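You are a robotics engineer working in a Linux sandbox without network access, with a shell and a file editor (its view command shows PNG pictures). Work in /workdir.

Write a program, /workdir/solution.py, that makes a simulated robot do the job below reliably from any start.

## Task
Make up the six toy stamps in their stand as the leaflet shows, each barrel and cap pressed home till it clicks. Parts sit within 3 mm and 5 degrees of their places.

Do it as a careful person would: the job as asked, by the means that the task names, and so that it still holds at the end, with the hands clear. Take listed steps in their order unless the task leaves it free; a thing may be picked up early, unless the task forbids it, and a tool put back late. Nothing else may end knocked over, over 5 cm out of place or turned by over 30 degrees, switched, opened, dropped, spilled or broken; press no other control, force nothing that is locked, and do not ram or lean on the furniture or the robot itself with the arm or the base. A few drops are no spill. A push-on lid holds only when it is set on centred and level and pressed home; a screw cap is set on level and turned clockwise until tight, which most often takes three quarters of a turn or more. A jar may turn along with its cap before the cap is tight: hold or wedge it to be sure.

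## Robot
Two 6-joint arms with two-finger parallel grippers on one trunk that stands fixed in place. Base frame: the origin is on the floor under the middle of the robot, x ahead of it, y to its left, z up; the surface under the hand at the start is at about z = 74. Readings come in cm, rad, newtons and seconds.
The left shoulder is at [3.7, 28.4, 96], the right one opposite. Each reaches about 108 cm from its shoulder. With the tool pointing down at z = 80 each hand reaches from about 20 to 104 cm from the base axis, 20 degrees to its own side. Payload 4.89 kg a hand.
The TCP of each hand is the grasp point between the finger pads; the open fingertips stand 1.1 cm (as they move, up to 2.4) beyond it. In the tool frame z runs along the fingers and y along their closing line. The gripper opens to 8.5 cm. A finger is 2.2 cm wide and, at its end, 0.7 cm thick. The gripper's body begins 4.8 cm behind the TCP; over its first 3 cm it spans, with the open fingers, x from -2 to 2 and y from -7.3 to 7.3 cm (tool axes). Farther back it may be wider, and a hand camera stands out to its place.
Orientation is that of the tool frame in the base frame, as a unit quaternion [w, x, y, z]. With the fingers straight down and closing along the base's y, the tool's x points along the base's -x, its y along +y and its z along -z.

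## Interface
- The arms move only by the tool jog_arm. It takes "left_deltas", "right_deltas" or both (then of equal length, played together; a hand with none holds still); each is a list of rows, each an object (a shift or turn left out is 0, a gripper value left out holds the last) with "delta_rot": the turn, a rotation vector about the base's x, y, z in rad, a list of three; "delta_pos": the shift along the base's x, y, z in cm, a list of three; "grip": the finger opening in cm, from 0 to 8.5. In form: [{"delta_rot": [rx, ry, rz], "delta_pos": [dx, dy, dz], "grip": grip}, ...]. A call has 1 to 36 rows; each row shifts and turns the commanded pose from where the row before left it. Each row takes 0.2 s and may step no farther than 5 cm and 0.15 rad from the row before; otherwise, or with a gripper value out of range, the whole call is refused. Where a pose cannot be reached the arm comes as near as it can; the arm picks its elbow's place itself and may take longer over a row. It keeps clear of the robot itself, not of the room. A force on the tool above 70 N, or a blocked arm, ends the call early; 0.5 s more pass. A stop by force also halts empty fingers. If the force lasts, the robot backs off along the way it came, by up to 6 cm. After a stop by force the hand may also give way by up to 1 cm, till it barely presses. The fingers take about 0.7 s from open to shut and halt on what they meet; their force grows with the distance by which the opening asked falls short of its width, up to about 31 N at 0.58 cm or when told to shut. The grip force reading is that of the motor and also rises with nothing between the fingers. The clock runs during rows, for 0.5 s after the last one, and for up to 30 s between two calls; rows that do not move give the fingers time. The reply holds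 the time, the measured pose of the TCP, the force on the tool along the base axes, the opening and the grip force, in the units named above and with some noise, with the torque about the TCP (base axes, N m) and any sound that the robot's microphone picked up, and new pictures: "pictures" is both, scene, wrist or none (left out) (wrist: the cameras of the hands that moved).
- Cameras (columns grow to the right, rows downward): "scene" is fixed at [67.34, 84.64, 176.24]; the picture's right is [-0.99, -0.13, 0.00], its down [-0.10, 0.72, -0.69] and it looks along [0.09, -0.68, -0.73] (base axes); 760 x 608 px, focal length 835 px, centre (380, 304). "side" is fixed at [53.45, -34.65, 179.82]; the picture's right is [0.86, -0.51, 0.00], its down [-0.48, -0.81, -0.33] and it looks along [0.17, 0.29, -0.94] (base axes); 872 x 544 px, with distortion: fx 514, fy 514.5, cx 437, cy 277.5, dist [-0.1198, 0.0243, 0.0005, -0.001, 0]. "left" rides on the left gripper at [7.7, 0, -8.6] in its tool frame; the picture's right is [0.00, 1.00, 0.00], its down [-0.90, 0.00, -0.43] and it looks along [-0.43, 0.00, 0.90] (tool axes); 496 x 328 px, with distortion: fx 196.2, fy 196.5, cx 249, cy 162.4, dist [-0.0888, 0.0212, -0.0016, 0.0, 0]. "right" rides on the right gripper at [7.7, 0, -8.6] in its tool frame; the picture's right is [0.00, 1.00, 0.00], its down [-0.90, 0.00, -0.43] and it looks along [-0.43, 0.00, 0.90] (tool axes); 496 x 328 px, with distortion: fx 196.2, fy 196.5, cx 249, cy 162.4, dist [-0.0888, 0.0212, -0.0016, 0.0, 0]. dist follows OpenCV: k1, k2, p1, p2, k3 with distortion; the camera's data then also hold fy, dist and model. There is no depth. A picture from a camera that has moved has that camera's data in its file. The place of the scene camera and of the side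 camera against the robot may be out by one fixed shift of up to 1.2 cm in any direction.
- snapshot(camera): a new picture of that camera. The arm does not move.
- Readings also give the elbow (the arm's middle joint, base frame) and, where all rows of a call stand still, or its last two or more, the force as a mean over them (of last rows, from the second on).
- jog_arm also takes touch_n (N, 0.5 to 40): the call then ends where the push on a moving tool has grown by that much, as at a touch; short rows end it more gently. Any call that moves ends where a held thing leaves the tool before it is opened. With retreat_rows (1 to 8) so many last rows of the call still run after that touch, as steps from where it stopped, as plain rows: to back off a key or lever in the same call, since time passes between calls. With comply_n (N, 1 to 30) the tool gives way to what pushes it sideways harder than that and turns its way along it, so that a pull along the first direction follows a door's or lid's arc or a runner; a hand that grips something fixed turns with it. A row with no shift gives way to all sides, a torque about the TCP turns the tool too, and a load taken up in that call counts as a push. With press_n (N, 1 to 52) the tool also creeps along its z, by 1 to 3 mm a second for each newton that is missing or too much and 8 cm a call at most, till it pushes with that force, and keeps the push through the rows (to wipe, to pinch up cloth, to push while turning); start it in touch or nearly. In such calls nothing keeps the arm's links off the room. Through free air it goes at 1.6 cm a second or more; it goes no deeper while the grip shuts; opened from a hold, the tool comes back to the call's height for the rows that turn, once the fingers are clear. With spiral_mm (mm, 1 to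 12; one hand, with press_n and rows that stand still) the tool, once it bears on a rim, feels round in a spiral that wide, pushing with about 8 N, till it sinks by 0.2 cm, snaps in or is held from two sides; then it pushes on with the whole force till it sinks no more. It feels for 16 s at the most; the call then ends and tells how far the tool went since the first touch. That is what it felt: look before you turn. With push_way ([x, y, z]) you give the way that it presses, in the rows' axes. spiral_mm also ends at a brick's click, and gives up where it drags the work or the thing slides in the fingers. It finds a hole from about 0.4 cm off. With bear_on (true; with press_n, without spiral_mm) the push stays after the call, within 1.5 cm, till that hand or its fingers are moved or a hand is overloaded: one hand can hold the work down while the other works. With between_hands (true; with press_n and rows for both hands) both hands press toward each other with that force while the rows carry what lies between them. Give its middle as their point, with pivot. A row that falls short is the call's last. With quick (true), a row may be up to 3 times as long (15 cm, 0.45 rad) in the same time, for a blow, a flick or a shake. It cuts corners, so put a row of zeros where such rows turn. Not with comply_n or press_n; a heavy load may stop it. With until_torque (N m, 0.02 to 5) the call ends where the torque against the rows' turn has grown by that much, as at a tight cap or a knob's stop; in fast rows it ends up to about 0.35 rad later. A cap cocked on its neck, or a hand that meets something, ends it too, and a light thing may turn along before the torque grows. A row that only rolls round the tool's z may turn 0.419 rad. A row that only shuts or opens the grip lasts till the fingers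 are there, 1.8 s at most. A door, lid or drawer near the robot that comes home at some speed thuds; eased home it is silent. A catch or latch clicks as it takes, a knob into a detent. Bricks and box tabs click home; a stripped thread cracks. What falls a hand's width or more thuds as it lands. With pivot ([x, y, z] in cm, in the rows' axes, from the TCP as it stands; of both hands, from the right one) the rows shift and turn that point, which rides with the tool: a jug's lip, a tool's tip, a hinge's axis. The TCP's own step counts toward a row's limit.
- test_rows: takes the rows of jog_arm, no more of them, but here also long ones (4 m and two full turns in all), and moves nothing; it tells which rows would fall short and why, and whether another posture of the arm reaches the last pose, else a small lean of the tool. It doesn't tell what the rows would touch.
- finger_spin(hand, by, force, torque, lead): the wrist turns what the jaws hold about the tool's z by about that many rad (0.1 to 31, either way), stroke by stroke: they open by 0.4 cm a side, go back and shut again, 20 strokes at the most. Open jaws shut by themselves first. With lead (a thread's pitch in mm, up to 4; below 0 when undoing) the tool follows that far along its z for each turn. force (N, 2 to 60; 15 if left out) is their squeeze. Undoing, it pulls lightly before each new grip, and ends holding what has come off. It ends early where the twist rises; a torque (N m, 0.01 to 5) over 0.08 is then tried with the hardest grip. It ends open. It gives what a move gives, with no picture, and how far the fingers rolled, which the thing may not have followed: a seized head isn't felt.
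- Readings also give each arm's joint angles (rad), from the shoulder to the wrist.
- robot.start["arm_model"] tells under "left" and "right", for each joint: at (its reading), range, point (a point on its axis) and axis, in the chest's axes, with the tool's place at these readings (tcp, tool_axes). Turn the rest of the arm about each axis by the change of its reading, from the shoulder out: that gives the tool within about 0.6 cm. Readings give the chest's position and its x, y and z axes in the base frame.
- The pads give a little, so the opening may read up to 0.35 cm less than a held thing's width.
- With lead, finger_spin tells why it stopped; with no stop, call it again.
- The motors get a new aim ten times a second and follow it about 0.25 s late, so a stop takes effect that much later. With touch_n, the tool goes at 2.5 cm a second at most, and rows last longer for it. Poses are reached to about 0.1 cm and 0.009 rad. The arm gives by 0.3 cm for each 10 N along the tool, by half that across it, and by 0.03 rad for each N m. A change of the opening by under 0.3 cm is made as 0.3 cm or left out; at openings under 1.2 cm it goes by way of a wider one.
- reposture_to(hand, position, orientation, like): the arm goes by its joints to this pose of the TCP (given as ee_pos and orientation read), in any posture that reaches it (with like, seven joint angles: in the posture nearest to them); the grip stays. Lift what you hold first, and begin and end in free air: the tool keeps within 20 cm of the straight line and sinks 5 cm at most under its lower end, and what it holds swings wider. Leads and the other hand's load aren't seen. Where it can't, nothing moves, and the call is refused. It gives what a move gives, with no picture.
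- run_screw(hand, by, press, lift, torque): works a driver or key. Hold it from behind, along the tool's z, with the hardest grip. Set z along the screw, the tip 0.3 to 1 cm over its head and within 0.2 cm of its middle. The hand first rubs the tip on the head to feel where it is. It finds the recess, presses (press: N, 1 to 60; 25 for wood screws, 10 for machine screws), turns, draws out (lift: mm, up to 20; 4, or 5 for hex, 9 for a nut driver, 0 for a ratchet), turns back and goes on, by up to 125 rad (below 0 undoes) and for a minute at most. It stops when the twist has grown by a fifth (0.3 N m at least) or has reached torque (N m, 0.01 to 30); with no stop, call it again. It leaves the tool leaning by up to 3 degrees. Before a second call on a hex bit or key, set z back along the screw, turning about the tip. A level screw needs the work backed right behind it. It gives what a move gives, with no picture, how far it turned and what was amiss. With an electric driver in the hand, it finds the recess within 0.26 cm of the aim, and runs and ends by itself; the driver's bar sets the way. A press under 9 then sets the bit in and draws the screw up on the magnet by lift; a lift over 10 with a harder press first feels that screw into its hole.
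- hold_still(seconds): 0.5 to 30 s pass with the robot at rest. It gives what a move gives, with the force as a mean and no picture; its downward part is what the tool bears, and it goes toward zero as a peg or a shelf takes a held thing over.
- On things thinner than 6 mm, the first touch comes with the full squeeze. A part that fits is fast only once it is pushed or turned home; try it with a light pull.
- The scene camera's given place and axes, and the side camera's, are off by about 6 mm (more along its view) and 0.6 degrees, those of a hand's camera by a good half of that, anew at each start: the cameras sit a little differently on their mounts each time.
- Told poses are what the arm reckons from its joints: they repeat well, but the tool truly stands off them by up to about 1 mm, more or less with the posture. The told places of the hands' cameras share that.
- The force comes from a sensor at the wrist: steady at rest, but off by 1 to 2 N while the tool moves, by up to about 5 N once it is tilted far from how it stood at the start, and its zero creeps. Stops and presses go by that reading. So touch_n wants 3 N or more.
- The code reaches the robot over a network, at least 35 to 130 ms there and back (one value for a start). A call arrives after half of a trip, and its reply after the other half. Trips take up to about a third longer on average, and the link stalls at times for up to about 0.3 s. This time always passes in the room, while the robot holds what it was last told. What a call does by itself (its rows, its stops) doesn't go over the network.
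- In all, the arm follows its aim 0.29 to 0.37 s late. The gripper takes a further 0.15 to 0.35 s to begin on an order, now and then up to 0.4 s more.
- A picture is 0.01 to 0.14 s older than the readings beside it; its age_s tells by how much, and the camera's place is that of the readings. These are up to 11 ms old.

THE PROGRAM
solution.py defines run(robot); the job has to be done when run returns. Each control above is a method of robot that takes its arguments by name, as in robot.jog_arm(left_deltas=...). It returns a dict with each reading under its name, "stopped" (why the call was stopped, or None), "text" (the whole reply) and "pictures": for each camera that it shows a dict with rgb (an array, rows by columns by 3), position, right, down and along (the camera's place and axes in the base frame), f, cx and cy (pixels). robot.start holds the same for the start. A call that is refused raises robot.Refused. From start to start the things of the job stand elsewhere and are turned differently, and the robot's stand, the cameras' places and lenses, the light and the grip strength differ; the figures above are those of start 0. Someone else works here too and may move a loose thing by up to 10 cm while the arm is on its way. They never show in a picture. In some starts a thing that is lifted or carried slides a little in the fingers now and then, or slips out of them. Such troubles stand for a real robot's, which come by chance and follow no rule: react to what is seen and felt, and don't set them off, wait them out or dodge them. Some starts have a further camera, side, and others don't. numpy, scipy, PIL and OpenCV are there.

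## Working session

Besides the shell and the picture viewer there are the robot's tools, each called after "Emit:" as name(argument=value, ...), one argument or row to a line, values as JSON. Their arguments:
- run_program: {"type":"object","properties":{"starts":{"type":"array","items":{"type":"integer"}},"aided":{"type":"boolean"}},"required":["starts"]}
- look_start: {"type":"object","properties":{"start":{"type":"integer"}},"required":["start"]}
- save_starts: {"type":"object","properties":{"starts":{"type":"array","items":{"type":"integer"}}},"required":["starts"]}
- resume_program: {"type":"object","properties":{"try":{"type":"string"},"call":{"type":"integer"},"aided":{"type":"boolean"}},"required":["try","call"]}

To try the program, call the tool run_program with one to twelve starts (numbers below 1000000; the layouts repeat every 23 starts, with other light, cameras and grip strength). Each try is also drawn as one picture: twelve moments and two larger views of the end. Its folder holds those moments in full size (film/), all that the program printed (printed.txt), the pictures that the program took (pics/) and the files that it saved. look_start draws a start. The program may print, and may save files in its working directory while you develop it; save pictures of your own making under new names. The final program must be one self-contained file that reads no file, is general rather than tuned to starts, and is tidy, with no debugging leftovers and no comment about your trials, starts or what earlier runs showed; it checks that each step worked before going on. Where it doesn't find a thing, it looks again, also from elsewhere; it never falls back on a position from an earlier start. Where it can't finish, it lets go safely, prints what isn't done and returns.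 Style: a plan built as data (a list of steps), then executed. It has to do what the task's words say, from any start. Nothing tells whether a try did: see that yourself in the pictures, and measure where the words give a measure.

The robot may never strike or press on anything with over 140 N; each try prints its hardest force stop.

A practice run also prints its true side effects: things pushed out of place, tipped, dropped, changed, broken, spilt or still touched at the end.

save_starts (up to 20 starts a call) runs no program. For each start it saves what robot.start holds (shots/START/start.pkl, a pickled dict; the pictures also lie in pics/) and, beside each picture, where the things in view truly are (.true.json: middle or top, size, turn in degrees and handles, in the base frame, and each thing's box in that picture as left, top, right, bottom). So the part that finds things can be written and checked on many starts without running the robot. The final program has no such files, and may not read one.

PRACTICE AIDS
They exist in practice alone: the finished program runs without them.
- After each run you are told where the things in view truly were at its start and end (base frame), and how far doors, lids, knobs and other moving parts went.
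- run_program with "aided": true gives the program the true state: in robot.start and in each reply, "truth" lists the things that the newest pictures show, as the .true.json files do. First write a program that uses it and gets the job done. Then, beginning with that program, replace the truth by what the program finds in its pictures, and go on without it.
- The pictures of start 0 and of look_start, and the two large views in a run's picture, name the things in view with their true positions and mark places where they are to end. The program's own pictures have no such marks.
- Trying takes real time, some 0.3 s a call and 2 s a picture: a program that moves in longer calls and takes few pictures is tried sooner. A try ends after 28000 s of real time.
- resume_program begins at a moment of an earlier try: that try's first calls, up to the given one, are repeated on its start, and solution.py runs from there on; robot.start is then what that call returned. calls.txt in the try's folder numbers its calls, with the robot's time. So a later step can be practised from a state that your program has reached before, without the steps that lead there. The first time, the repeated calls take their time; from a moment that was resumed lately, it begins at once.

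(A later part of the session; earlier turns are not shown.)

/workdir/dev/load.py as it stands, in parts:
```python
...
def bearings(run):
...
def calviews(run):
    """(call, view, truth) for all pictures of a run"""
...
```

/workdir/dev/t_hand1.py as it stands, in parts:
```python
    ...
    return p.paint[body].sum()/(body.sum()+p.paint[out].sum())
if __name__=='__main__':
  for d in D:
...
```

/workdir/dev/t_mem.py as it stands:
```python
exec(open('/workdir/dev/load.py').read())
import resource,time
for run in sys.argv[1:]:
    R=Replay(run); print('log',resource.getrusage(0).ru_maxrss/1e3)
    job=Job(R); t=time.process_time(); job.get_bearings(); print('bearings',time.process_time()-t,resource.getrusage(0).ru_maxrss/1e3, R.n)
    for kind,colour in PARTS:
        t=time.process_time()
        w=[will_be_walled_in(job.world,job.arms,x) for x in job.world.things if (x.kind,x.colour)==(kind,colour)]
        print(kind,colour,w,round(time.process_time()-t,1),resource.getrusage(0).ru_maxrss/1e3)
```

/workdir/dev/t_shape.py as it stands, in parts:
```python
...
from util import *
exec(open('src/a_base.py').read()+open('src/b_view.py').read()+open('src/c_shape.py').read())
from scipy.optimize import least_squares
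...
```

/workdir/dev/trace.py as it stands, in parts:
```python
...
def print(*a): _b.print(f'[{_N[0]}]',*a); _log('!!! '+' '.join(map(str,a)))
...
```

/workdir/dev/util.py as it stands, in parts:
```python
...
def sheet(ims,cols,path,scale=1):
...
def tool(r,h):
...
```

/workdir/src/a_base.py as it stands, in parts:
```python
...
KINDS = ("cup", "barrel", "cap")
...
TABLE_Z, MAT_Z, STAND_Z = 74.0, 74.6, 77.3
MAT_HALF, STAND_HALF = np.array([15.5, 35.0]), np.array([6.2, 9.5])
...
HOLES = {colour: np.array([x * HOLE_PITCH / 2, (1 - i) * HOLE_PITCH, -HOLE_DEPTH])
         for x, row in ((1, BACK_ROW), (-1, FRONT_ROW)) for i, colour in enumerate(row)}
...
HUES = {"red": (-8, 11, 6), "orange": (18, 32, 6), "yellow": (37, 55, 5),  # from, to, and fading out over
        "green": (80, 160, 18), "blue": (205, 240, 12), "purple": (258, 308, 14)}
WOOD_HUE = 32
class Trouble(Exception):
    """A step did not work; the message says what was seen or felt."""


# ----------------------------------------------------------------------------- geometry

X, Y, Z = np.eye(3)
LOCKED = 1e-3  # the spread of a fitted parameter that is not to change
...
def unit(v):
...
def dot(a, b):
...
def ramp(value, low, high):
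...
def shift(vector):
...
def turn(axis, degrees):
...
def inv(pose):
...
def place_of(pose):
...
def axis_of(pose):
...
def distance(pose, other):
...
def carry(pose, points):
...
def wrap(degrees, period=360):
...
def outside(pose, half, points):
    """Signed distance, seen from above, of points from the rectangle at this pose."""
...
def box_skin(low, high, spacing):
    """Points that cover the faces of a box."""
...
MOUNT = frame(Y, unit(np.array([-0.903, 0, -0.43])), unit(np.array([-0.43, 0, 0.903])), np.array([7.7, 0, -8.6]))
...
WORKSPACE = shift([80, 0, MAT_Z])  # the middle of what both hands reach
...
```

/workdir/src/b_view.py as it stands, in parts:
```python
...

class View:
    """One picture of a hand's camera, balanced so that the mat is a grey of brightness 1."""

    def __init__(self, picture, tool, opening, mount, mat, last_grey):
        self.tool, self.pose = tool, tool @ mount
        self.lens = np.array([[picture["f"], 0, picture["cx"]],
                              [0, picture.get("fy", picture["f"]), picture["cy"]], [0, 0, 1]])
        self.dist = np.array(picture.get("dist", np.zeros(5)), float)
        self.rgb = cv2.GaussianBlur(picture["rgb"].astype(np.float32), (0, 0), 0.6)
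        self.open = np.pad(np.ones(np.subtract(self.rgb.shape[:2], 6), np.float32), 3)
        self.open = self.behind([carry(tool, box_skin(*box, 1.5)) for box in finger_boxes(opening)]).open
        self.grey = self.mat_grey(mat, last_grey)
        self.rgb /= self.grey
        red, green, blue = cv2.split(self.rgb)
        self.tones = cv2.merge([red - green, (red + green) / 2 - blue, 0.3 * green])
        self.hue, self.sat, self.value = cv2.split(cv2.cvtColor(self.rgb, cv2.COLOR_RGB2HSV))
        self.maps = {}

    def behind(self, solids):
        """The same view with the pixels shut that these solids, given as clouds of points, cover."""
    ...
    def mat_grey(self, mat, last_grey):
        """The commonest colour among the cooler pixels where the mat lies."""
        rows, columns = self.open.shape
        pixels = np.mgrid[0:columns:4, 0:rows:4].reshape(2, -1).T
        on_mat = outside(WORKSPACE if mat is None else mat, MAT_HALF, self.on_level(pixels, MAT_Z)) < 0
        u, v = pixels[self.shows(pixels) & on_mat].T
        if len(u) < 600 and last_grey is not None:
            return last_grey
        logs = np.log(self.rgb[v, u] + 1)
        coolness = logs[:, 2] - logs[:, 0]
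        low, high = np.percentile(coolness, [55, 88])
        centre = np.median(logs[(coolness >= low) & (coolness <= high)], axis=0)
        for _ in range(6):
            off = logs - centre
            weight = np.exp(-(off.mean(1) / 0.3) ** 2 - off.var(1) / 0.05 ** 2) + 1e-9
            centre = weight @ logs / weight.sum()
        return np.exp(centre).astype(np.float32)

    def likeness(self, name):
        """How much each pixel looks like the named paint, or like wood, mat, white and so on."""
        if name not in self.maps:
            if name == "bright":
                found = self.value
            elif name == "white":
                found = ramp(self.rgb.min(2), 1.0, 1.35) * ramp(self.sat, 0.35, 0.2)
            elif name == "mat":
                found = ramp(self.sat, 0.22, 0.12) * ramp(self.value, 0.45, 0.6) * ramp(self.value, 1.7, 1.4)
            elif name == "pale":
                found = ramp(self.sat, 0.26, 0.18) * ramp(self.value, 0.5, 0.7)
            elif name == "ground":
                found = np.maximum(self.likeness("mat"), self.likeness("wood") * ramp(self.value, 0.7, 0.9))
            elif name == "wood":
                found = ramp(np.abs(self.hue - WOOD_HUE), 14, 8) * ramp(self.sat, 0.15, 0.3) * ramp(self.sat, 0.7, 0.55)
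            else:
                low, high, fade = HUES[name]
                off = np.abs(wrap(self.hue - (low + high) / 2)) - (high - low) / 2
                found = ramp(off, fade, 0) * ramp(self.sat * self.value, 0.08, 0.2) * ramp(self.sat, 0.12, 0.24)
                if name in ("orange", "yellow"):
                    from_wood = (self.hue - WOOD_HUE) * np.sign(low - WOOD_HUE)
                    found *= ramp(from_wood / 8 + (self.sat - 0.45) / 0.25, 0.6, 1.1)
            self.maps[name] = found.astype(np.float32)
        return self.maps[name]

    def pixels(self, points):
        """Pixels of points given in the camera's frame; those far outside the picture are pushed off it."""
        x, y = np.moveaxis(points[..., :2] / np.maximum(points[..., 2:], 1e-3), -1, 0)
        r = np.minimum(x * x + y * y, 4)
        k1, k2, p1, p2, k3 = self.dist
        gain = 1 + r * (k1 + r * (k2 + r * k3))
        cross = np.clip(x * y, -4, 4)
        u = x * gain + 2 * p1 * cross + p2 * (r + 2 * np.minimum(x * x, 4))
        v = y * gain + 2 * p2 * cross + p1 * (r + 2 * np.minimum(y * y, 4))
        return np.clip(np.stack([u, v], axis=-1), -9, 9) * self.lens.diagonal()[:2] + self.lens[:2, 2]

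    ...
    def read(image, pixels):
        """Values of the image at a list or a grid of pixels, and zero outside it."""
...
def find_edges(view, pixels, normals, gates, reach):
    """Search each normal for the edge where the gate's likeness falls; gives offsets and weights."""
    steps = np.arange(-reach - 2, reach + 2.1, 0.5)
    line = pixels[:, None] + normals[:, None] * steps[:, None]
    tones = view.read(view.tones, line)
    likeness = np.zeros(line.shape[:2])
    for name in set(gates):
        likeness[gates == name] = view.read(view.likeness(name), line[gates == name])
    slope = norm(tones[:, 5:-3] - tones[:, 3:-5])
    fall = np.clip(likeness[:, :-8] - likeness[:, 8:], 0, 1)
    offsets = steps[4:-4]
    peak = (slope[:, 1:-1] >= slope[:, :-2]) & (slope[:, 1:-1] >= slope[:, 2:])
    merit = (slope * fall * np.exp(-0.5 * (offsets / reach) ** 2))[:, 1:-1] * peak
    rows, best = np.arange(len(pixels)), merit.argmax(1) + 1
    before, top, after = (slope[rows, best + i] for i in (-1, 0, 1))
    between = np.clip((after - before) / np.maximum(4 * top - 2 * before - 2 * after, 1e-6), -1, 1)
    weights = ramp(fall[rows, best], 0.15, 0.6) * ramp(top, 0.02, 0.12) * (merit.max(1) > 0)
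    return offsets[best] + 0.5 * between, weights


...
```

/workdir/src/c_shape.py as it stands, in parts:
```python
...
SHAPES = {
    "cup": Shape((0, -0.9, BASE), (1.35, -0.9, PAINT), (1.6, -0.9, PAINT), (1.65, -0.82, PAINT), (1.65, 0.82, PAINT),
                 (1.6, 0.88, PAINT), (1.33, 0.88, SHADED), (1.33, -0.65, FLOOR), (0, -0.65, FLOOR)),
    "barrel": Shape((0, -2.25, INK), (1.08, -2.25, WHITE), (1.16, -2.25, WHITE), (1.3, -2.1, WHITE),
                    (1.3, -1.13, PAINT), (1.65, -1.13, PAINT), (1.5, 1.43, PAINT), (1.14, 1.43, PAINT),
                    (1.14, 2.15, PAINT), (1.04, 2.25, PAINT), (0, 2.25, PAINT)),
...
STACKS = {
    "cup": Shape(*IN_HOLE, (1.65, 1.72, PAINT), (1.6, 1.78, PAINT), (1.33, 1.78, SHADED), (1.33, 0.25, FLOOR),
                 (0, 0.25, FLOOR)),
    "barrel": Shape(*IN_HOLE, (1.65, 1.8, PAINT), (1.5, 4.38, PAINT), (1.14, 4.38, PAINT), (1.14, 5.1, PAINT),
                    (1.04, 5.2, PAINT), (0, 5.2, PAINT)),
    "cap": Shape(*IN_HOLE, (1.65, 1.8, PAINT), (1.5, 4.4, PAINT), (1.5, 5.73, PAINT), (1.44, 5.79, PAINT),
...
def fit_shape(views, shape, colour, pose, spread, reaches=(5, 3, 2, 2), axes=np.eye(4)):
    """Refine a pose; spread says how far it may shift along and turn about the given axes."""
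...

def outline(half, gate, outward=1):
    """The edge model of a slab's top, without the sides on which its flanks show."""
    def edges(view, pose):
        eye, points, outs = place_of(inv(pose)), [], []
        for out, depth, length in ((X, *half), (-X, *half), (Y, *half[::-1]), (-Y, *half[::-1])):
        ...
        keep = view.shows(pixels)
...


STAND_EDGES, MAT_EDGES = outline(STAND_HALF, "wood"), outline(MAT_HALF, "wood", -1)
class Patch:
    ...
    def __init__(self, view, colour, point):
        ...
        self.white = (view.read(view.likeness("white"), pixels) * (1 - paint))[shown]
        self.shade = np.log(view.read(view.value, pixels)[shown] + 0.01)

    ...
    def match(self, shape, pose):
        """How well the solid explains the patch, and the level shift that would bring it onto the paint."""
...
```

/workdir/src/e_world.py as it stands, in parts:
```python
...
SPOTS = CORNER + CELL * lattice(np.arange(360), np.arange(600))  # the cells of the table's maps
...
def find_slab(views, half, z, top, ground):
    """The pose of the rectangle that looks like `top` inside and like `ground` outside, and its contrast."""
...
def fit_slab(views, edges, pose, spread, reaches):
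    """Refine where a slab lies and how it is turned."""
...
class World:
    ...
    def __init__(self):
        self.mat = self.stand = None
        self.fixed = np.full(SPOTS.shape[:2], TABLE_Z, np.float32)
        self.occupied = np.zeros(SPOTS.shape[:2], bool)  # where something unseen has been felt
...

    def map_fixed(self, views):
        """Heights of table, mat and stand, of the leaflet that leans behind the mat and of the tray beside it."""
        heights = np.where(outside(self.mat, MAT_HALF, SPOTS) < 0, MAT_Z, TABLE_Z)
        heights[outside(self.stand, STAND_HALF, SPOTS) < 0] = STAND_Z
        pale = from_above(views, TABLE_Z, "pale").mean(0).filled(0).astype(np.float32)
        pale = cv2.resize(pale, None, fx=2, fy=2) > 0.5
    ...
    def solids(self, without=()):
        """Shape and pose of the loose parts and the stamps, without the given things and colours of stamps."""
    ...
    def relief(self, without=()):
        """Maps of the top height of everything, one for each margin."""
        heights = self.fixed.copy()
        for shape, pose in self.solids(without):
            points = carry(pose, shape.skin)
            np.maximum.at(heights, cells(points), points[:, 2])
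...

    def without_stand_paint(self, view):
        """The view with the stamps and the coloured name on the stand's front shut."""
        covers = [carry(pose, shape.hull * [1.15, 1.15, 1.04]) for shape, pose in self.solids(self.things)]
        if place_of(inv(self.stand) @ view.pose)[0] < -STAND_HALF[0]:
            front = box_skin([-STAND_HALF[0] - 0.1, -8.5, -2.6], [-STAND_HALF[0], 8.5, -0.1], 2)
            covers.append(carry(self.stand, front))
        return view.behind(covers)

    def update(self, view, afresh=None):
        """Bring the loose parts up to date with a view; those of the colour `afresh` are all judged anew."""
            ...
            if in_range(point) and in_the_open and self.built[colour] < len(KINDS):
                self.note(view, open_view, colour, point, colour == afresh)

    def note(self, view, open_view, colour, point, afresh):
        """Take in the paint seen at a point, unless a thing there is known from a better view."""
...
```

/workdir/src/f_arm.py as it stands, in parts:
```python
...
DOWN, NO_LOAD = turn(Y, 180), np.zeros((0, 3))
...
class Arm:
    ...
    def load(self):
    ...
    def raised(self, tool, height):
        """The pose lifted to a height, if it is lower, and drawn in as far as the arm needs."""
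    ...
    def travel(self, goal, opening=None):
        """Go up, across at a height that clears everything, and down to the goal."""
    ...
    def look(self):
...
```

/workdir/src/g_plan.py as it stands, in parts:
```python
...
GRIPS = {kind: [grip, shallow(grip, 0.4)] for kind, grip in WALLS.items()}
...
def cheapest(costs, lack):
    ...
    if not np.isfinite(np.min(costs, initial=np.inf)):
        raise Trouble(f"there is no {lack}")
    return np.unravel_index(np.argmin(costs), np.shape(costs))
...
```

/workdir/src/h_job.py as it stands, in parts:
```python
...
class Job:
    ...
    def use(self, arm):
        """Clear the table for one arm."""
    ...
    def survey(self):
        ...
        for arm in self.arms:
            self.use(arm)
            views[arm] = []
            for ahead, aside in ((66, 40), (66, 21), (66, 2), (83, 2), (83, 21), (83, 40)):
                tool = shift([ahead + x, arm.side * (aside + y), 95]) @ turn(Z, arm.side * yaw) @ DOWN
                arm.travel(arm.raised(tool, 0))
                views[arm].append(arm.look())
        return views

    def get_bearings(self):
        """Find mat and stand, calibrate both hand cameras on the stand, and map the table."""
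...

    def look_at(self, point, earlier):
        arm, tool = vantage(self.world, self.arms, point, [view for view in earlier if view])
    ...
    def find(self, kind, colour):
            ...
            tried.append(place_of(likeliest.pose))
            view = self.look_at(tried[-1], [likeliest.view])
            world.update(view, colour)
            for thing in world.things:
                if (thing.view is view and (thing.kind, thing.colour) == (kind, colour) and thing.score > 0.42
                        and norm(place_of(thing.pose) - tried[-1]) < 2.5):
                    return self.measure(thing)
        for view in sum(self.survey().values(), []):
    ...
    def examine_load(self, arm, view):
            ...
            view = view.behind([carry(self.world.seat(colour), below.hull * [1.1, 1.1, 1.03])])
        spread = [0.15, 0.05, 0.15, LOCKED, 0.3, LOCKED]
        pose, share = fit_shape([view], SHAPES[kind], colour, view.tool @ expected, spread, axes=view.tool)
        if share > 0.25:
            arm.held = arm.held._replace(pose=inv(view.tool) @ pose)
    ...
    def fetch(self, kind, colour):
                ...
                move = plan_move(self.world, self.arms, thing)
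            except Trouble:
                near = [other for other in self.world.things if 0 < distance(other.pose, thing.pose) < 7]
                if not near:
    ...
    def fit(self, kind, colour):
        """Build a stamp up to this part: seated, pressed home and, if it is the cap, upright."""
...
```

```bash
cd /workdir; export OMP_NUM_THREADS=1; python - <<'E'
import re
s=open('src/b_view.py').read()
old=s[s.index("        red, green, blue = cv2.split(self.rgb)\n"):s.index("        self.maps = {}\n")]
s=s.replace(old,"")
old=s[s.index("    def likeness(self, name):"):s.index("    def pixels(self, points):")]
new='''    def likeness(self, name):
        """How much each pixel looks like the named paint, or like wood, mat, white and so on."""
        if name not in self.maps:
            hue, sat, value = cv2.split(cv2.cvtColor(self.rgb, cv2.COLOR_RGB2HSV))
            if name == "bright":
                found = value
            elif name == "white":
                found = ramp(self.rgb.min(2), 1.0, 1.35) * ramp(sat, 0.35, 0.2)
            elif name == "mat":
                found = ramp(sat, 0.22, 0.12) * ramp(value, 0.45, 0.6) * ramp(value, 1.7, 1.4)
            elif name == "pale":
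                found = ramp(sat, 0.26, 0.18) * ramp(value, 0.5, 0.7)
            elif name == "ground":
                found = np.maximum(self.likeness("mat"), self.likeness("wood") * ramp(value, 0.7, 0.9))
            elif name == "wood":
                found = ramp(np.abs(hue - WOOD_HUE), 14, 8) * ramp(sat, 0.15, 0.3) * ramp(sat, 0.7, 0.55)
            else:
                low, high, fade = HUES[name]
                off = np.abs(wrap(hue - (low + high) / 2)) - (high - low) / 2
                found = ramp(off, fade, 0) * ramp(sat * value, 0.08, 0.2) * ramp(sat, 0.12, 0.24)
                if name in ("orange", "yellow"):
                    found *= ramp((hue - WOOD_HUE) * np.sign(low - WOOD_HUE) / 8 + (sat - 0.45) / 0.25, 0.6, 1.1)
            self.maps[name] = found.astype(np.float32)
        return self.maps[name]

'''
s=s.replace(old,new)
s=s.replace("    tones = view.read(view.tones, line)\n","    tones = view.read(view.rgb, line) @ TONES.T\n")
s=s.replace("class View:\n","TONES = np.array([[1, -1, 0], [0.5, 0.5, -1], [0, 0.3, 0]])  # edges are judged by colour more than by brightness\n\n\nclass View:\n")
open('src/b_view.py','w').write(s)
s=open('src/c_shape.py').read()
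s=s.replace("view.read(view.value, pixels)","view.read(view.likeness(\"bright\"), pixels)")
open('src/c_shape.py','w').write(s)
s=open('src/e_world.py').read()
s=s.replace("                self.note(view, open_view, colour, point, colour == afresh)\n","                self.note(view, open_view, colour, point, colour == afresh)\n        view.maps.clear()\n")
open('src/e_world.py','w').write(s)
E
grep -n "\.value\|\.hue\|\.sat\|\.tones" src/*.py; python dev/t_mem.py 015_start6 | head -3
cat > dev/mk_hand2.py <<'E'
exec(open('/workdir/dev/load.py').read())
import re,os
out=[]
for run in sys.argv[2:]:
    loads={}
    for line in open(f'/workdir/runs/{run}/trace.txt'):
        if 'plan:' in line: m=re.search(r'w(\S+)/(\S+)/(\S+) lean (\S+)',line); w,pen,lean=float(m[1]),float(m[3]),float(m[4]); first=True
        m=re.match(r'\[(\d+)\] load: (\w+) (\w+)',line)
        if m: loads[int(m[1])]=(m[2],m[3],w,lean,first); first=False
    mounts,st,mat,_=bearings(run)
    for i,v,T in calviews(run):
        if i in loads:
            c,k,w,lean,first=loads[i]
            if w==4.5: continue
            hold=GRIPS[k][0].holds[int(round((lean+174)/6))]
            t=[t for t in T if t['name'].startswith(c) and t['name'].endswith(k)]
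            if not t: continue
            d=dict(v.__dict__); d['maps']={}; d['rgb']=d['rgb'].astype('f2'); d['open']=d['open'].astype('u1'); del d['raw']
            out.append(dict(run=run,call=i,colour=c,kind=k,lean=lean,pose=inv(hold),truth=t[0],view=d,first=first,stand=st))
pickle.dump(out,open(sys.argv[1],'wb')); print(len(out))
E
python dev/mk_hand2.py dev/hand0.pkl 015_start{5,7,8,9,10,12,13} & python dev/mk_hand2.py dev/hand1.pkl 015_start{15,16,17,21} 014_start{1,3,4,20}; wait; df -h /workdir | tail -1
```

```text
src/e_world.py:102:            if score > max(best for best, _ in rough.values()) - 0.2:
src/h_job.py:46:        views = sum(surveys.values(), [])
src/h_job.py:94:        for view in sum(self.survey().values(), []):
log 102.3
bearings 23.018186894 219.412 43
cup red [np.False_] 0.5 232.192
141
116
/dev/vda        252G  4.9G   77G   6% /
```

```bash
cd /workdir; export OMP_NUM_THREADS=1; cat > dev/t_hand4.py <<'E'
exec(open('/workdir/dev/load.py').read())
np.set_printoptions(suppress=True,precision=2,linewidth=170)
D=sum((pickle.load(open(f'/workdir/dev/hand{h}.pkl','rb')) for h in (0,1)),[])
def prep(d):
    v=View.__new__(View); v.__dict__.update(d['view']); v.rgb=v.rgb.astype('f4'); v.open=v.open.astype('f4'); v.maps={}
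    k=KINDS.index(d['kind'])
    if k: v=v.behind([carry(d['stand']@shift(HOLES[d['colour']]),STACKS[KINDS[k-1]].hull*[1.1,1.1,1.03])])
    return v
if __name__=='__main__':
    R=[]
    for d in D:
        v=prep(d); k,c=d['kind'],d['colour']; E=v.tool@d['pose']
        p,sh=fit_shape([v],SHAPES[k],c,E,[1,.3,1,LOCKED,.3,LOCKED],(5,3,2,2,2),axes=v.tool)
        ray=unit(place_of(p)-place_of(v.pose)); lat=np.cross(v.tool[:3,1],ray)
        e=place_of(p)-d['truth']['centre']; e0=place_of(E)-d['truth']['centre']
        R.append((k,c,d['run'],d['lean'],e@ray,e@lat,e@v.tool[:3,1],e0@ray,e0@lat,sh))
    def rep(key):
        for g in sorted(set(map(key,R))):
            a=np.array([r[4:] for r in R if key(r)==g]); print(g,len(a),'mean',np.median(a,0),'std',a.std(0))
    print('ray lat y | expected ray lat | share')
    rep(lambda r:(r[0],int(np.sign(r[3]-.1)))); rep(lambda r:r[1]); rep(lambda r:r[2])
E
python dev/t_hand4.py
```

```text
ray lat y | expected ray lat | share
('barrel', -1) 27 mean [ 0.26  0.01 -0.01  0.05  0.03  0.83] std [0.16 0.07 0.05 0.12 0.12 0.09]
('barrel', 1) 50 mean [0.08 0.04 0.   0.03 0.05 0.79] std [0.17 0.06 0.07 0.08 0.1  0.1 ]
('cap', -1) 39 mean [ 0.3  -0.    0.    0.05  0.03  0.98] std [0.06 0.05 0.07 0.07 0.07 0.03]
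('cap', 1) 36 mean [ 0.29 -0.01  0.01  0.06  0.05  0.99] std [0.08 0.05 0.05 0.07 0.09 0.06]
('cup', -1) 57 mean [ 0.07 -0.01  0.01  0.03 -0.03  0.57] std [0.07 0.04 0.08 0.07 0.06 0.08]
('cup', 1) 48 mean [ 0.15 -0.02  0.    0.02 -0.02  0.63] std [0.09 0.05 0.07 0.12 0.09 0.07]
blue 46 mean [0.14 0.01 0.01 0.   0.   0.79] std [0.12 0.06 0.06 0.08 0.08 0.19]
green 49 mean [ 0.16  0.   -0.    0.05  0.02  0.71] std [0.12 0.06 0.07 0.08 0.09 0.18]
orange 45 mean [ 0.14 -0.01 -0.    0.04  0.01  0.84] std [0.15 0.06 0.07 0.08 0.09 0.15]
purple 21 mean [ 0.12 -0.01 -0.02  0.02 -0.01  0.54] std [0.1  0.04 0.08 0.15 0.12 0.04]
red 49 mean [ 0.21 -0.    0.01  0.05  0.    0.76] std [0.13 0.05 0.06 0.08 0.09 0.14]
yellow 47 mean [0.24 0.   0.   0.02 0.03 0.83] std [0.17 0.07 0.06 0.07 0.1  0.14]
014_start1 18 mean [ 0.23 -0.01 -0.02  0.07 -0.07  0.69] std [0.1  0.06 0.03 0.06 0.1  0.17]
014_start20 17 mean [ 0.16 -0.    0.02  0.02  0.02  0.84] std [0.12 0.03 0.03 0.08 0.07 0.16]
014_start3 16 mean [ 0.1   0.07  0.07 -0.02  0.07  0.77] std [0.13 0.07 0.04 0.09 0.11 0.17]
014_start4 17 mean [0.24 0.03 0.03 0.04 0.03 0.75] std [0.16 0.04 0.04 0.04 0.09 0.17]
015_start10 17 mean [ 0.11  0.02  0.11 -0.    0.02  0.73] std [0.12 0.05 0.07 0.07 0.05 0.18]
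015_start12 16 mean [0.2  0.01 0.03 0.05 0.   0.7 ] std [0.13 0.04 0.02 0.07 0.07 0.15]
015_start13 16 mean [ 0.12 -0.04  0.06  0.05 -0.    0.74] std [0.11 0.04 0.08 0.08 0.07 0.17]
015_start15 23 mean [ 0.13 -0.03  0.04  0.07 -0.02  0.66] std [0.13 0.03 0.07 0.17 0.12 0.17]
015_start16 17 mean [ 0.04 -0.01 -0.01 -0.   -0.02  0.78] std [0.16 0.04 0.04 0.05 0.05 0.17]
015_start17 16 mean [ 0.25 -0.03 -0.04  0.04 -0.02  0.75] std [0.17 0.04 0.05 0.1  0.07 0.16]
015_start21 17 mean [ 0.2   0.01 -0.06  0.01 -0.01  0.73] std [0.14 0.03 0.05 0.06 0.05 0.18]
015_start5 16 mean [ 0.22 -0.03  0.    0.02  0.02  0.75] std [0.13 0.05 0.04 0.12 0.1  0.2 ]
015_start7 18 mean [0.13 0.01 0.   0.04 0.06 0.81] std [0.13 0.06 0.09 0.08 0.1  0.16]
015_start8 17 mean [ 0.09  0.04 -0.06  0.03  0.04  0.83] std [0.14 0.04 0.03 0.07 0.05 0.16]
015_start9 16 mean [ 0.16 -0.05 -0.01  0.03 -0.02  0.84] std [0.12 0.07 0.06 0.06 0.12 0.16]
```

```bash
cd /workdir; export OMP_NUM_THREADS=1; cat > dev/t_hand5.py <<'E'
exec(open('/workdir/dev/t_hand4.py').read().split("if __name__")[0])
half=int(sys.argv[1]); out=[]
SL=[(0,0),(0,.35),(0,.7),(0,1.1),(.3,.65),(-.3,.65),(.5,0),(-.5,0)]
for d in D[half::2]:
    if not d['first']: continue
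    v=prep(d); k,c=d['kind'],d['colour']
    for j,(sx,sz) in enumerate(SL):
        E=v.tool@shift([-sx,0,-sz])@d['pose']; F=[]
        for s0,reaches in((0,(5,3,2,2)),(0,(9,6,4,2,2)),(.45,(7,4,2,2)),(.8,(5,3,2,2))):
            p,sh=fit_shape([v],SHAPES[k],c,shift(s0*axis_of(v.tool))@E,[1,.1,1,LOCKED,.3,LOCKED],reaches,axes=v.tool); F.append((place_of(p),sh))
        p,sh=fit_shape([v],SHAPES[k],c,E,[.15,.05,.15,LOCKED,.3,LOCKED],axes=v.tool); F.append((place_of(p),sh))
        out.append((k,j,place_of(E),place_of(v.pose),np.array(d['truth']['centre']),F,d['run'],d['call']))
pickle.dump(out,open(f'/tmp/h5_{half}.pkl','wb'))
E
time (python dev/t_hand5.py 0 & python dev/t_hand5.py 1; wait)
cat > dev/t_hand6.py <<'E'
import pickle,numpy as np
np.set_printoptions(suppress=True,precision=2,linewidth=170)
O=sum((pickle.load(open(f'/tmp/h5_{h}.pkl','rb')) for h in(0,1)),[])
n=np.linalg.norm
def post(p,E,eye,thr=.4,keep=1,bias=.17):
    a=(p-eye)/n(p-eye); p=p-bias*a
    return p+keep*a*((E-p)@a) if n(p-E)<thr else p
V={'old':lambda F,E,eye:F[4][0],'near':lambda F,E,eye:post(F[0][0],E,eye),'wide':lambda F,E,eye:post(F[1][0],E,eye),'mid':lambda F,E,eye:post(F[2][0],E,eye),
 'two':lambda F,E,eye:post(max((F[0],F[3]),key=lambda f:f[1])[0],E,eye),
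 'two.6':lambda F,E,eye:post(max((F[0],F[3]),key=lambda f:f[1])[0],E,eye,keep=.6),
 'two.6.3':lambda F,E,eye:post(max((F[0],F[3]),key=lambda f:f[1])[0],E,eye,keep=.6,thr=.3),
 'two0':lambda F,E,eye:post(max((F[0],F[3]),key=lambda f:f[1])[0],E,eye,keep=0)}
for name,f in V.items():
    for k in('cup','barrel','cap'):
        r=[]
        for j in range(8):
            e=np.array([f(F,E,eye)-t for kk,jj,E,eye,t,F,*_ in O if kk==k and jj==j]); h=n(e[:,:2],axis=1)
            r.append(f'{np.sqrt((h**2).mean()):.2f}/{(h>.22).sum():2d}/{(abs(e[:,2])>.28).sum():2d}')
        print(f'{name:8}{k:7}{len(e):3}',*r)
E
python dev/t_hand6.py
```

```text
old     cup     92 0.12/ 2/ 0 0.11/ 4/ 6 0.26/60/86 0.22/27/92 0.27/51/91 0.32/65/64 0.29/46/ 2 0.13/ 4/ 1
old     barrel  75 0.11/ 3/ 3 0.14/ 7/ 4 0.44/60/50 0.78/75/75 0.44/56/50 0.45/61/26 0.27/32/38 0.31/49/31
old     cap     75 0.15/ 8/ 0 0.10/ 0/ 0 0.22/31/37 0.28/32/75 0.27/42/69 0.26/25/16 0.24/32/22 0.42/42/11
near    cup     92 0.10/ 0/ 0 0.19/21/16 0.37/51/63 0.55/73/84 0.39/64/78 0.13/ 4/ 4 0.25/29/24 0.11/ 0/ 0
near    barrel  75 0.10/ 0/ 4 0.32/37/ 7 0.26/25/21 0.69/59/62 0.34/37/46 0.23/12/ 3 0.23/20/21 0.26/31/24
near    cap     75 0.09/ 0/ 0 0.15/ 6/ 1 0.12/ 1/ 1 0.39/22/47 0.24/18/37 0.11/ 0/ 0 0.16/10/ 6 0.33/24/29
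wide    cup     92 0.10/ 0/ 0 0.18/19/12 0.11/ 0/ 0 0.64/30/30 0.43/16/16 0.11/ 0/ 0 0.11/ 0/ 0 0.11/ 0/ 0
wide    barrel  75 0.11/ 1/ 4 0.23/35/ 6 0.25/13/ 5 0.73/25/20 0.36/17/16 0.18/11/ 4 0.17/12/ 9 0.18/16/ 5
wide    cap     75 0.09/ 0/ 0 0.15/ 6/ 1 0.12/ 1/ 0 0.78/10/10 0.48/ 4/ 3 0.11/ 1/ 0 0.15/ 8/ 5 0.22/ 3/ 2
mid     cup     92 0.10/ 0/ 0 0.18/19/12 0.11/ 0/ 0 0.16/ 3/ 3 0.11/ 0/ 0 0.11/ 0/ 0 0.11/ 0/ 0 0.16/ 5/ 8
mid     barrel  75 0.11/ 1/ 5 0.23/34/ 8 0.17/11/ 4 0.38/14/ 6 0.24/12/ 7 0.18/12/ 5 0.16/12/ 7 0.34/32/51
mid     cap     75 0.21/ 2/ 2 0.15/ 6/ 0 0.12/ 1/ 0 0.12/ 2/ 1 0.12/ 1/ 0 0.12/ 0/ 0 0.15/10/ 6 0.69/49/61
two     cup     92 0.10/ 0/ 0 0.17/19/12 0.11/ 0/ 0 0.12/ 1/ 1 0.11/ 0/ 0 0.11/ 0/ 0 0.11/ 0/ 0 0.11/ 0/ 0
two     barrel  75 0.10/ 0/ 4 0.23/34/ 8 0.16/12/ 4 0.20/11/ 3 0.16/11/ 4 0.16/11/ 7 0.16/11/ 8 0.27/29/24
two     cap     75 0.09/ 0/ 0 0.15/ 6/ 0 0.12/ 1/ 0 0.12/ 1/ 0 0.12/ 1/ 0 0.12/ 0/ 0 0.15/ 9/ 5 0.29/18/30
two.6   cup     92 0.10/ 0/ 0 0.14/ 4/ 0 0.11/ 0/ 0 0.12/ 1/ 1 0.11/ 0/ 0 0.11/ 0/ 0 0.11/ 0/ 0 0.11/ 1/ 0
two.6   barrel  75 0.11/ 0/ 2 0.19/25/ 5 0.16/12/ 3 0.20/11/ 3 0.16/11/ 4 0.16/11/ 7 0.16/11/ 7 0.25/26/24
two.6   cap     75 0.10/ 0/ 0 0.12/ 1/ 0 0.12/ 1/ 0 0.12/ 1/ 0 0.12/ 1/ 0 0.12/ 0/ 0 0.14/ 6/ 1 0.30/18/29
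two.6.3 cup     92 0.10/ 0/ 0 0.13/ 3/ 0 0.11/ 0/ 0 0.12/ 1/ 1 0.11/ 0/ 0 0.11/ 0/ 0 0.11/ 0/ 0 0.11/ 1/ 0
two.6.3 barrel  75 0.12/ 3/ 3 0.18/22/ 5 0.16/12/ 3 0.20/11/ 3 0.16/11/ 4 0.16/11/ 6 0.16/11/ 6 0.24/20/25
two.6.3 cap     75 0.10/ 0/ 0 0.12/ 1/ 0 0.12/ 1/ 0 0.12/ 1/ 0 0.12/ 1/ 0 0.12/ 0/ 0 0.12/ 3/ 0 0.30/18/29
two0    cup     92 0.11/ 0/ 0 0.11/ 0/ 0 0.11/ 0/ 0 0.12/ 1/ 1 0.11/ 0/ 0 0.11/ 0/ 0 0.11/ 0/ 0 0.11/ 1/ 0
two0    barrel  75 0.16/10/ 6 0.16/11/ 5 0.16/12/ 3 0.20/11/ 3 0.16/11/ 4 0.16/11/ 6 0.16/11/ 6 0.23/18/25
two0    cap     75 0.12/ 1/ 0 0.12/ 1/ 0 0.12/ 1/ 0 0.12/ 1/ 0 0.12/ 1/ 0 0.12/ 0/ 0 0.12/ 3/ 0 0.30/18/29
real	1m13.321s
user	2m19.715s
sys	0m0.887s
```

```bash
cd /workdir; export OMP_NUM_THREADS=1; grep -n "place from which" -B12 -A8 runs/015_start15/trace.txt | cut -c1-170; head -1 runs/015_start15/trace.txt; grep get_bearings runs/015_start15/trace.txt; cat > /tmp/a.py <<'E'
exec(open('/workdir/dev/load.py').read())
ims=[]
for run in sys.argv[1:]:
    m,st,mat,fixed=bearings(run)
    im=cv2.applyColorMap(np.clip((fixed-74)*20,0,255).astype('u1'),cv2.COLORMAP_JET)[::-1,::-1,::-1].copy()
    cv2.putText(im,run,(5,350),0,.6,(255,255,255)); ims.append(im)
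sheet(ims,4,'v/a.png',.65)
E
python /tmp/a.py 015_start{5,7,8,9,10,12,13,15,16,17,21} 014_start{1,3,4,20}
```

```text
201-[502] load: purple cap d [-0.1, -0.02, 0.09] rot [-0.0, 0.0, 0.0] world [84.72, -10.94, 85.08] tilt 0.4 ax -40 x 0.2
202-[502] find_seat: [-0.44, -0.11, -0.0]
203-[505]    right {'touch_n': 4} z 84.26 F [0.5, 0.1, 1.2] w 3.04 ['stopped in row 11 (right hand): the force on the tool changed by as much as']
204-[506]    right {'touch_n': 6} z 83.76 F [0.4, 1.1, 1.9] w 3.04 ['stopped in row 9 (right hand): the force on the tool changed by as much as ']
205-[507]    right {'touch_n': 11} z 83.64 F [0.3, 0.0, 1.0] w 3.04 ['heard: snap', 'stopped in row 8 (right hand): the force on the tool changed by as much as ']
206-[511] inspect: purple cap [81.25, -11.03, 81.67] tilt 0.0 ax 133 x -1.5 off [-0.42, -0.06, -0.03]
207-[513] inspect: red cap [87.64, 1.14, 81.68] tilt 0.0 ax -162 x -0.8 off [-0.12, -0.21, -0.02]
208-[515] inspect: orange cap [87.57, -5.02, 81.67] tilt 0.0 ax -120 x -107.5 off [-0.22, -0.22, -0.03]
209-[519] inspect: yellow cap [87.46, -11.15, 81.67] tilt 0.0 ax -112 x -1.3 off [-0.35, -0.2, -0.03]
210-[521] inspect: green cap [81.46, 1.32, 81.68] tilt 0.0 ax 174 x 73.7 off [-0.15, -0.01, -0.02]
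211-[523] inspect: blue cap [81.35, -4.8, 81.68] tilt 0.0 ax 154 x 1.5 off [-0.29, 0.02, -0.02]
212-[527] inspect: purple cap None built 0
213:[527] !!! check the purple stamp: there is no place from which to look at [108.  -0.  75.]
214-[530] inspect: purple cap [81.27, -11.04, 81.67] tilt 0.0 ax -177 x 0.2 off [-0.39, -0.07, -0.03]
215-[532]    right {'touch_n': 24} z 84.75 F [-0.8, 0.3, 4.1] w 0.0 ['stopped in row 24 (right hand): the force on the tool changed by as much as']
216-[534]    right {'touch_n': 36} z 84.75 F [0.3, -0.2, 5.0] w 0.0 ['stopped in row 28 (right hand): the force on the tool changed by as much as']
217-[537] inspect: purple cap [81.33, -11.02, 81.69] tilt 0.0 ax -180 x -1.3 off [-0.33, -0.05, -0.01]
218-[537] !!! All six stamps are made up.
[45] find: red cup 0.85 [94.3, 24.43, 75.5] tilt 0.0 ax -122 x 0.0
```

View /workdir/v/a.png

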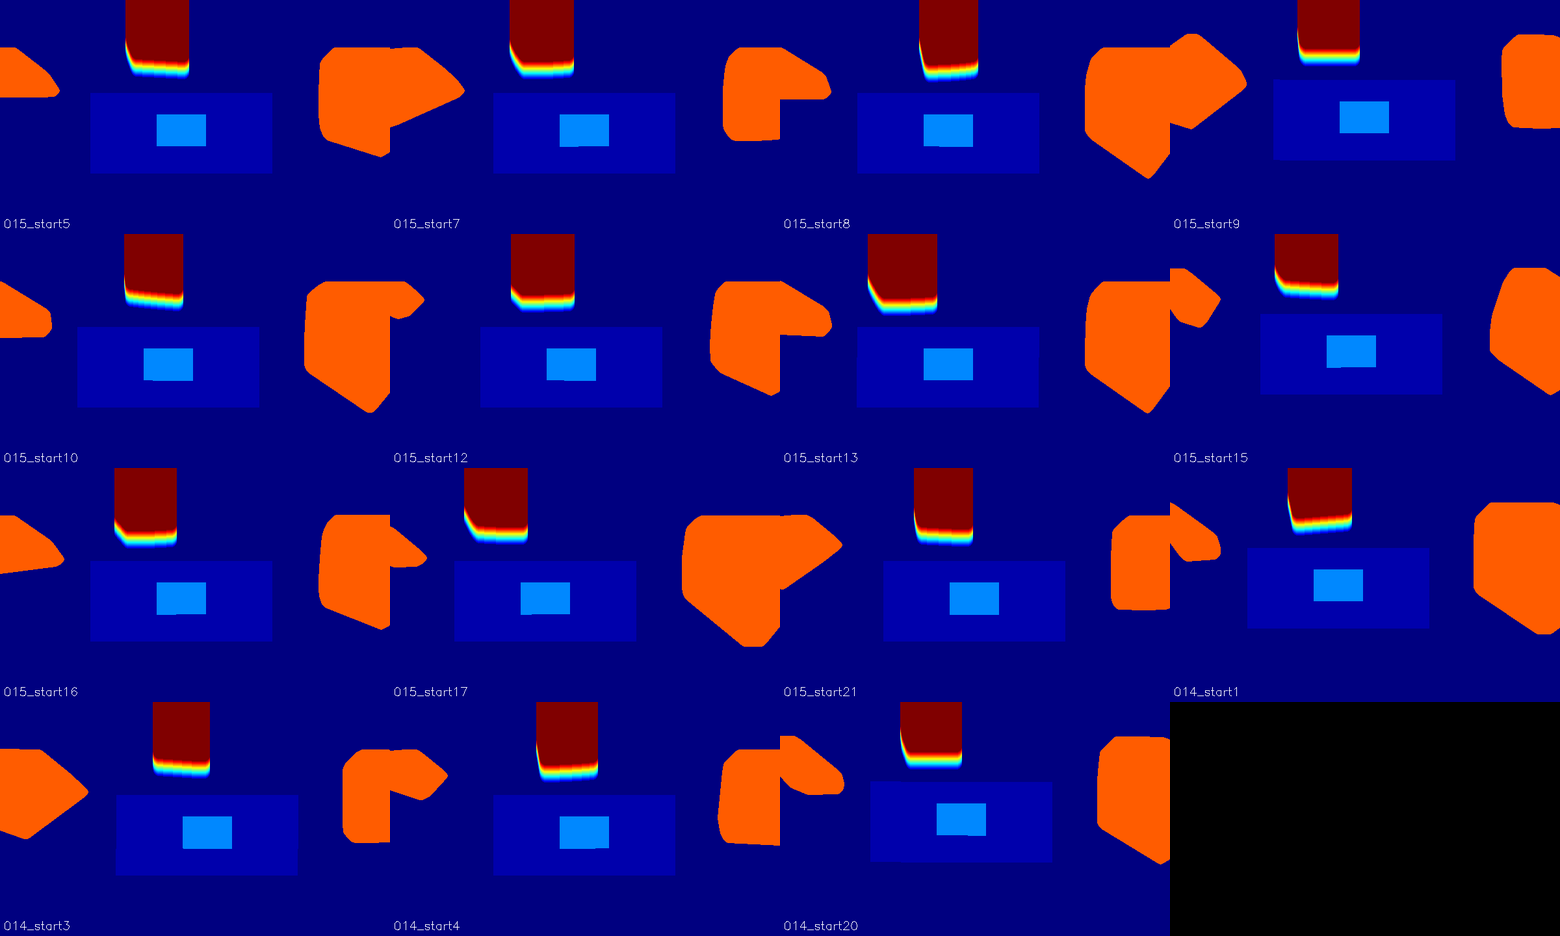

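```bash
cd /workdir; export OMP_NUM_THREADS=1; python - <<'E'
def sub(f,old,new):
    s=open(f).read(); assert s.count(old)==1,(f,old,s.count(old)); open(f,'w').write(s.replace(old,new))
sub('src/a_base.py','''    """A step did not work; the message says what was seen or felt."""
''','''    """A step did not work; the message says what was seen or felt."""


class NoRoom(Trouble):
    """No pose of a hand was found for what is to be done."""
''')
sub('src/g_plan.py','raise Trouble(f"there is no {lack}")','raise NoRoom(f"there is no {lack}")')
sub('src/c_shape.py','''def outline(half, gate, outward=1):''','''def fit_load(view, shape, colour, expected):
    """Where a held part is, which may have slid along the pads.

    Its shaded outline makes it seem a little too far, and unless it has slid its range is better known than seen.
    """
    starts = [shift(view.tool[:3, :3] @ [x, 0, z]) @ expected for x, z in ((0, 0), (0, 0.8), (-0.5, 0.2), (0.5, 0.2))]
    pose, share = max((fit_shape([view], shape, colour, start, [1, 0.1, 1, LOCKED, 0.3, LOCKED], axes=view.tool)
                       for start in starts), key=lambda fit: fit[1])
    away = unit(place_of(pose) - place_of(view.pose))
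    pose = shift(-0.17 * away) @ pose
    if distance(pose, expected) < 0.35:
        pose = shift(0.6 * dot(place_of(expected) - place_of(pose), away) * away) @ pose
    return pose, share


def outline(half, gate, outward=1):''')
sub('src/e_world.py','''        """Heights of table, mat and stand, of the leaflet that leans behind the mat and of the tray beside it."""
        heights = np.where(outside(self.mat, MAT_HALF, SPOTS) < 0, MAT_Z, TABLE_Z)
        heights[outside(self.stand, STAND_HALF, SPOTS) < 0] = STAND_Z
''','''        """Heights of table and mat, of the leaflet that leans behind the mat and of the tray beside it."""
        heights = np.where(outside(self.mat, MAT_HALF, SPOTS) < 0, MAT_Z, TABLE_Z)
''')
sub('src/e_world.py','''        heights = self.fixed.copy()
''','''        heights = self.fixed.copy()
        heights[outside(self.stand, STAND_HALF, SPOTS) < 0] = STAND_Z
''')
sub('src/e_world.py','''        self.mat = self.stand = None
''','''        self.mat = self.stand = WORKSPACE  # until they have been seen
''')
sub('src/b_view.py','outside(WORKSPACE if mat is None else mat, MAT_HALF,','outside(mat, MAT_HALF,')
sub('src/e_world.py','''    def without_stand_paint(self, view):
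        """The view with the stamps and the coloured name on the stand's front shut."""
        covers = [carry(pose, shape.hull * [1.15, 1.15, 1.04]) for shape, pose in self.solids(self.things)]
        if place_of(inv(self.stand) @ view.pose)[0] < -STAND_HALF[0]:
            front = box_skin([-STAND_HALF[0] - 0.1, -8.5, -2.6], [-STAND_HALF[0], 8.5, -0.1], 2)
            covers.append(carry(self.stand, front))
        return view.behind(covers)
''','''    def without_stamps(self, view):
        return view.behind([carry(pose, shape.hull * [1.15, 1.15, 1.04]) for shape, pose in self.solids(self.things)])

    def without_stand_paint(self, view):
        """The view with the stamps and the coloured name on the stand's front shut."""
        if place_of(inv(self.stand) @ view.pose)[0] < -STAND_HALF[0]:
            front = box_skin([-STAND_HALF[0] - 0.1, -8.5, -2.6], [-STAND_HALF[0], 8.5, -0.1], 2)
            view = view.behind([carry(self.stand, front)])
        return self.without_stamps(view)

    def follow_stand(self, views):
        """Take in where the stand is now, be it near its last place or far from it; gives the share of edges seen."""
        def refined(start):
            trial = copy(self)
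            trial.stand = start
            clear = [trial.without_stamps(view) for view in views]
            return fit_slab(clear, STAND_EDGES, start, [2, 2, 5], (10, 8, 5, 3, 2, 2))
        rough = find_slab(views, STAND_HALF, STAND_Z, "wood", "mat")[0]
        stand, share = max(refined(self.stand), refined(rough), key=lambda fit: fit[1])
        if share < 0.5:
            raise Trouble("too little of the stand's edges was seen")
        self.stand = stand
        self.things = [thing for thing in self.things if outside(stand, STAND_HALF, place_of(thing.pose)) > 0]
''')
sub('src/e_world.py','''"""Take in where the stand is now, be it near its last place or far from it; gives the share of edges seen."""''','''"""Take in where the stand is now, be it near its last place or far from it."""''')
sub('src/h_job.py','''    def get_bearings(self):''','''    def circle_stand(self, arm, stand):
        """Views of the stand from four sides."""
        self.use(arm)
        views = []
        for yaw, pitch, away in ((-75, 0, 21), (0, 0, 21), (75, 0, 21), (0, 25, 24)):
            camera = shift(place_of(stand)) @ turn(Z, yaw) @ turn(Y, -pitch) @ DOWN
            arm.travel(arm.raised(camera @ shift(-place_of(MOUNT) - away * axis_of(MOUNT)), 0))
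            views.append(arm.look())
        return views

    def get_bearings(self):''')
sub('src/h_job.py','''            self.use(arm)
            round_stand = [surveys[arm][2]]
            for yaw, pitch, away in ((-75, 0, 21), (0, 0, 21), (75, 0, 21), (0, 25, 24)):
                camera = shift(place_of(stand)) @ turn(Z, yaw) @ turn(Y, -pitch) @ DOWN
                arm.travel(arm.raised(camera @ shift(-place_of(MOUNT) - away * axis_of(MOUNT)), 0))
                round_stand.append(arm.look())
''','''            round_stand = [surveys[arm][2]] + self.circle_stand(arm, stand)
''')
sub('src/h_job.py','''    def look_at(self, point, earlier):''','''    def check_stand(self):
        """The stand is loose: see where it is now, and what lies on it and round it."""
        world = self.world
        views = self.circle_stand(min(self.arms, key=lambda arm: distance(arm.tool, world.stand)), world.stand)
        world.follow_stand(views)
        for view in views:
            world.update(view)

    def look_at(self, point, earlier):''')
sub('src/h_job.py','''            view = self.look_at(tried[-1], [likeliest.view])
            world.update(view, colour)
''','''            try:
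                view = self.look_at(tried[-1], [likeliest.view])
            except NoRoom:
                continue
            world.update(view, colour)
''')
sub('src/h_job.py','''        spread = [0.15, 0.05, 0.15, LOCKED, 0.3, LOCKED]
        pose, share = fit_shape([view], SHAPES[kind], colour, view.tool @ expected, spread, axes=view.tool)
''','''        pose, share = fit_load(view, SHAPES[kind], colour, view.tool @ expected)
''')
sub('src/h_job.py','''            except Trouble:
                near =''','''            except NoRoom:
                near =''')
E
grep -n "world.mat\|world.stand\|self.stand\b" src/h_job.py src/f_arm.py src/g_plan.py
```

```text
src/h_job.py:61:        world.mat, found = mat, []
src/h_job.py:71:        world.stand = shift(np.mean(found, 0) - place_of(stand)) @ stand
src/h_job.py:72:        world.mat = fit_slab(views, MAT_EDGES, mat, [1, 1, 2], (8, 4, 2))[0]
src/h_job.py:80:        views = self.circle_stand(min(self.arms, key=lambda arm: distance(arm.tool, world.stand)), world.stand)
src/h_job.py:148:            stand, share = fit_slab([view], STAND_EDGES, world.stand, [0.2, 0.2, 0.2], (5, 3, 2))
src/h_job.py:310:        return wrap(heading(pose[:3, 0]) - heading(self.world.stand[:3, 0]), 360 / symmetry("cap", colour))
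src/f_arm.py:173:        view = View(self.reply["pictures"][self.name], self.tool, self.opening, self.mount, self.world.mat, self.grey)
```

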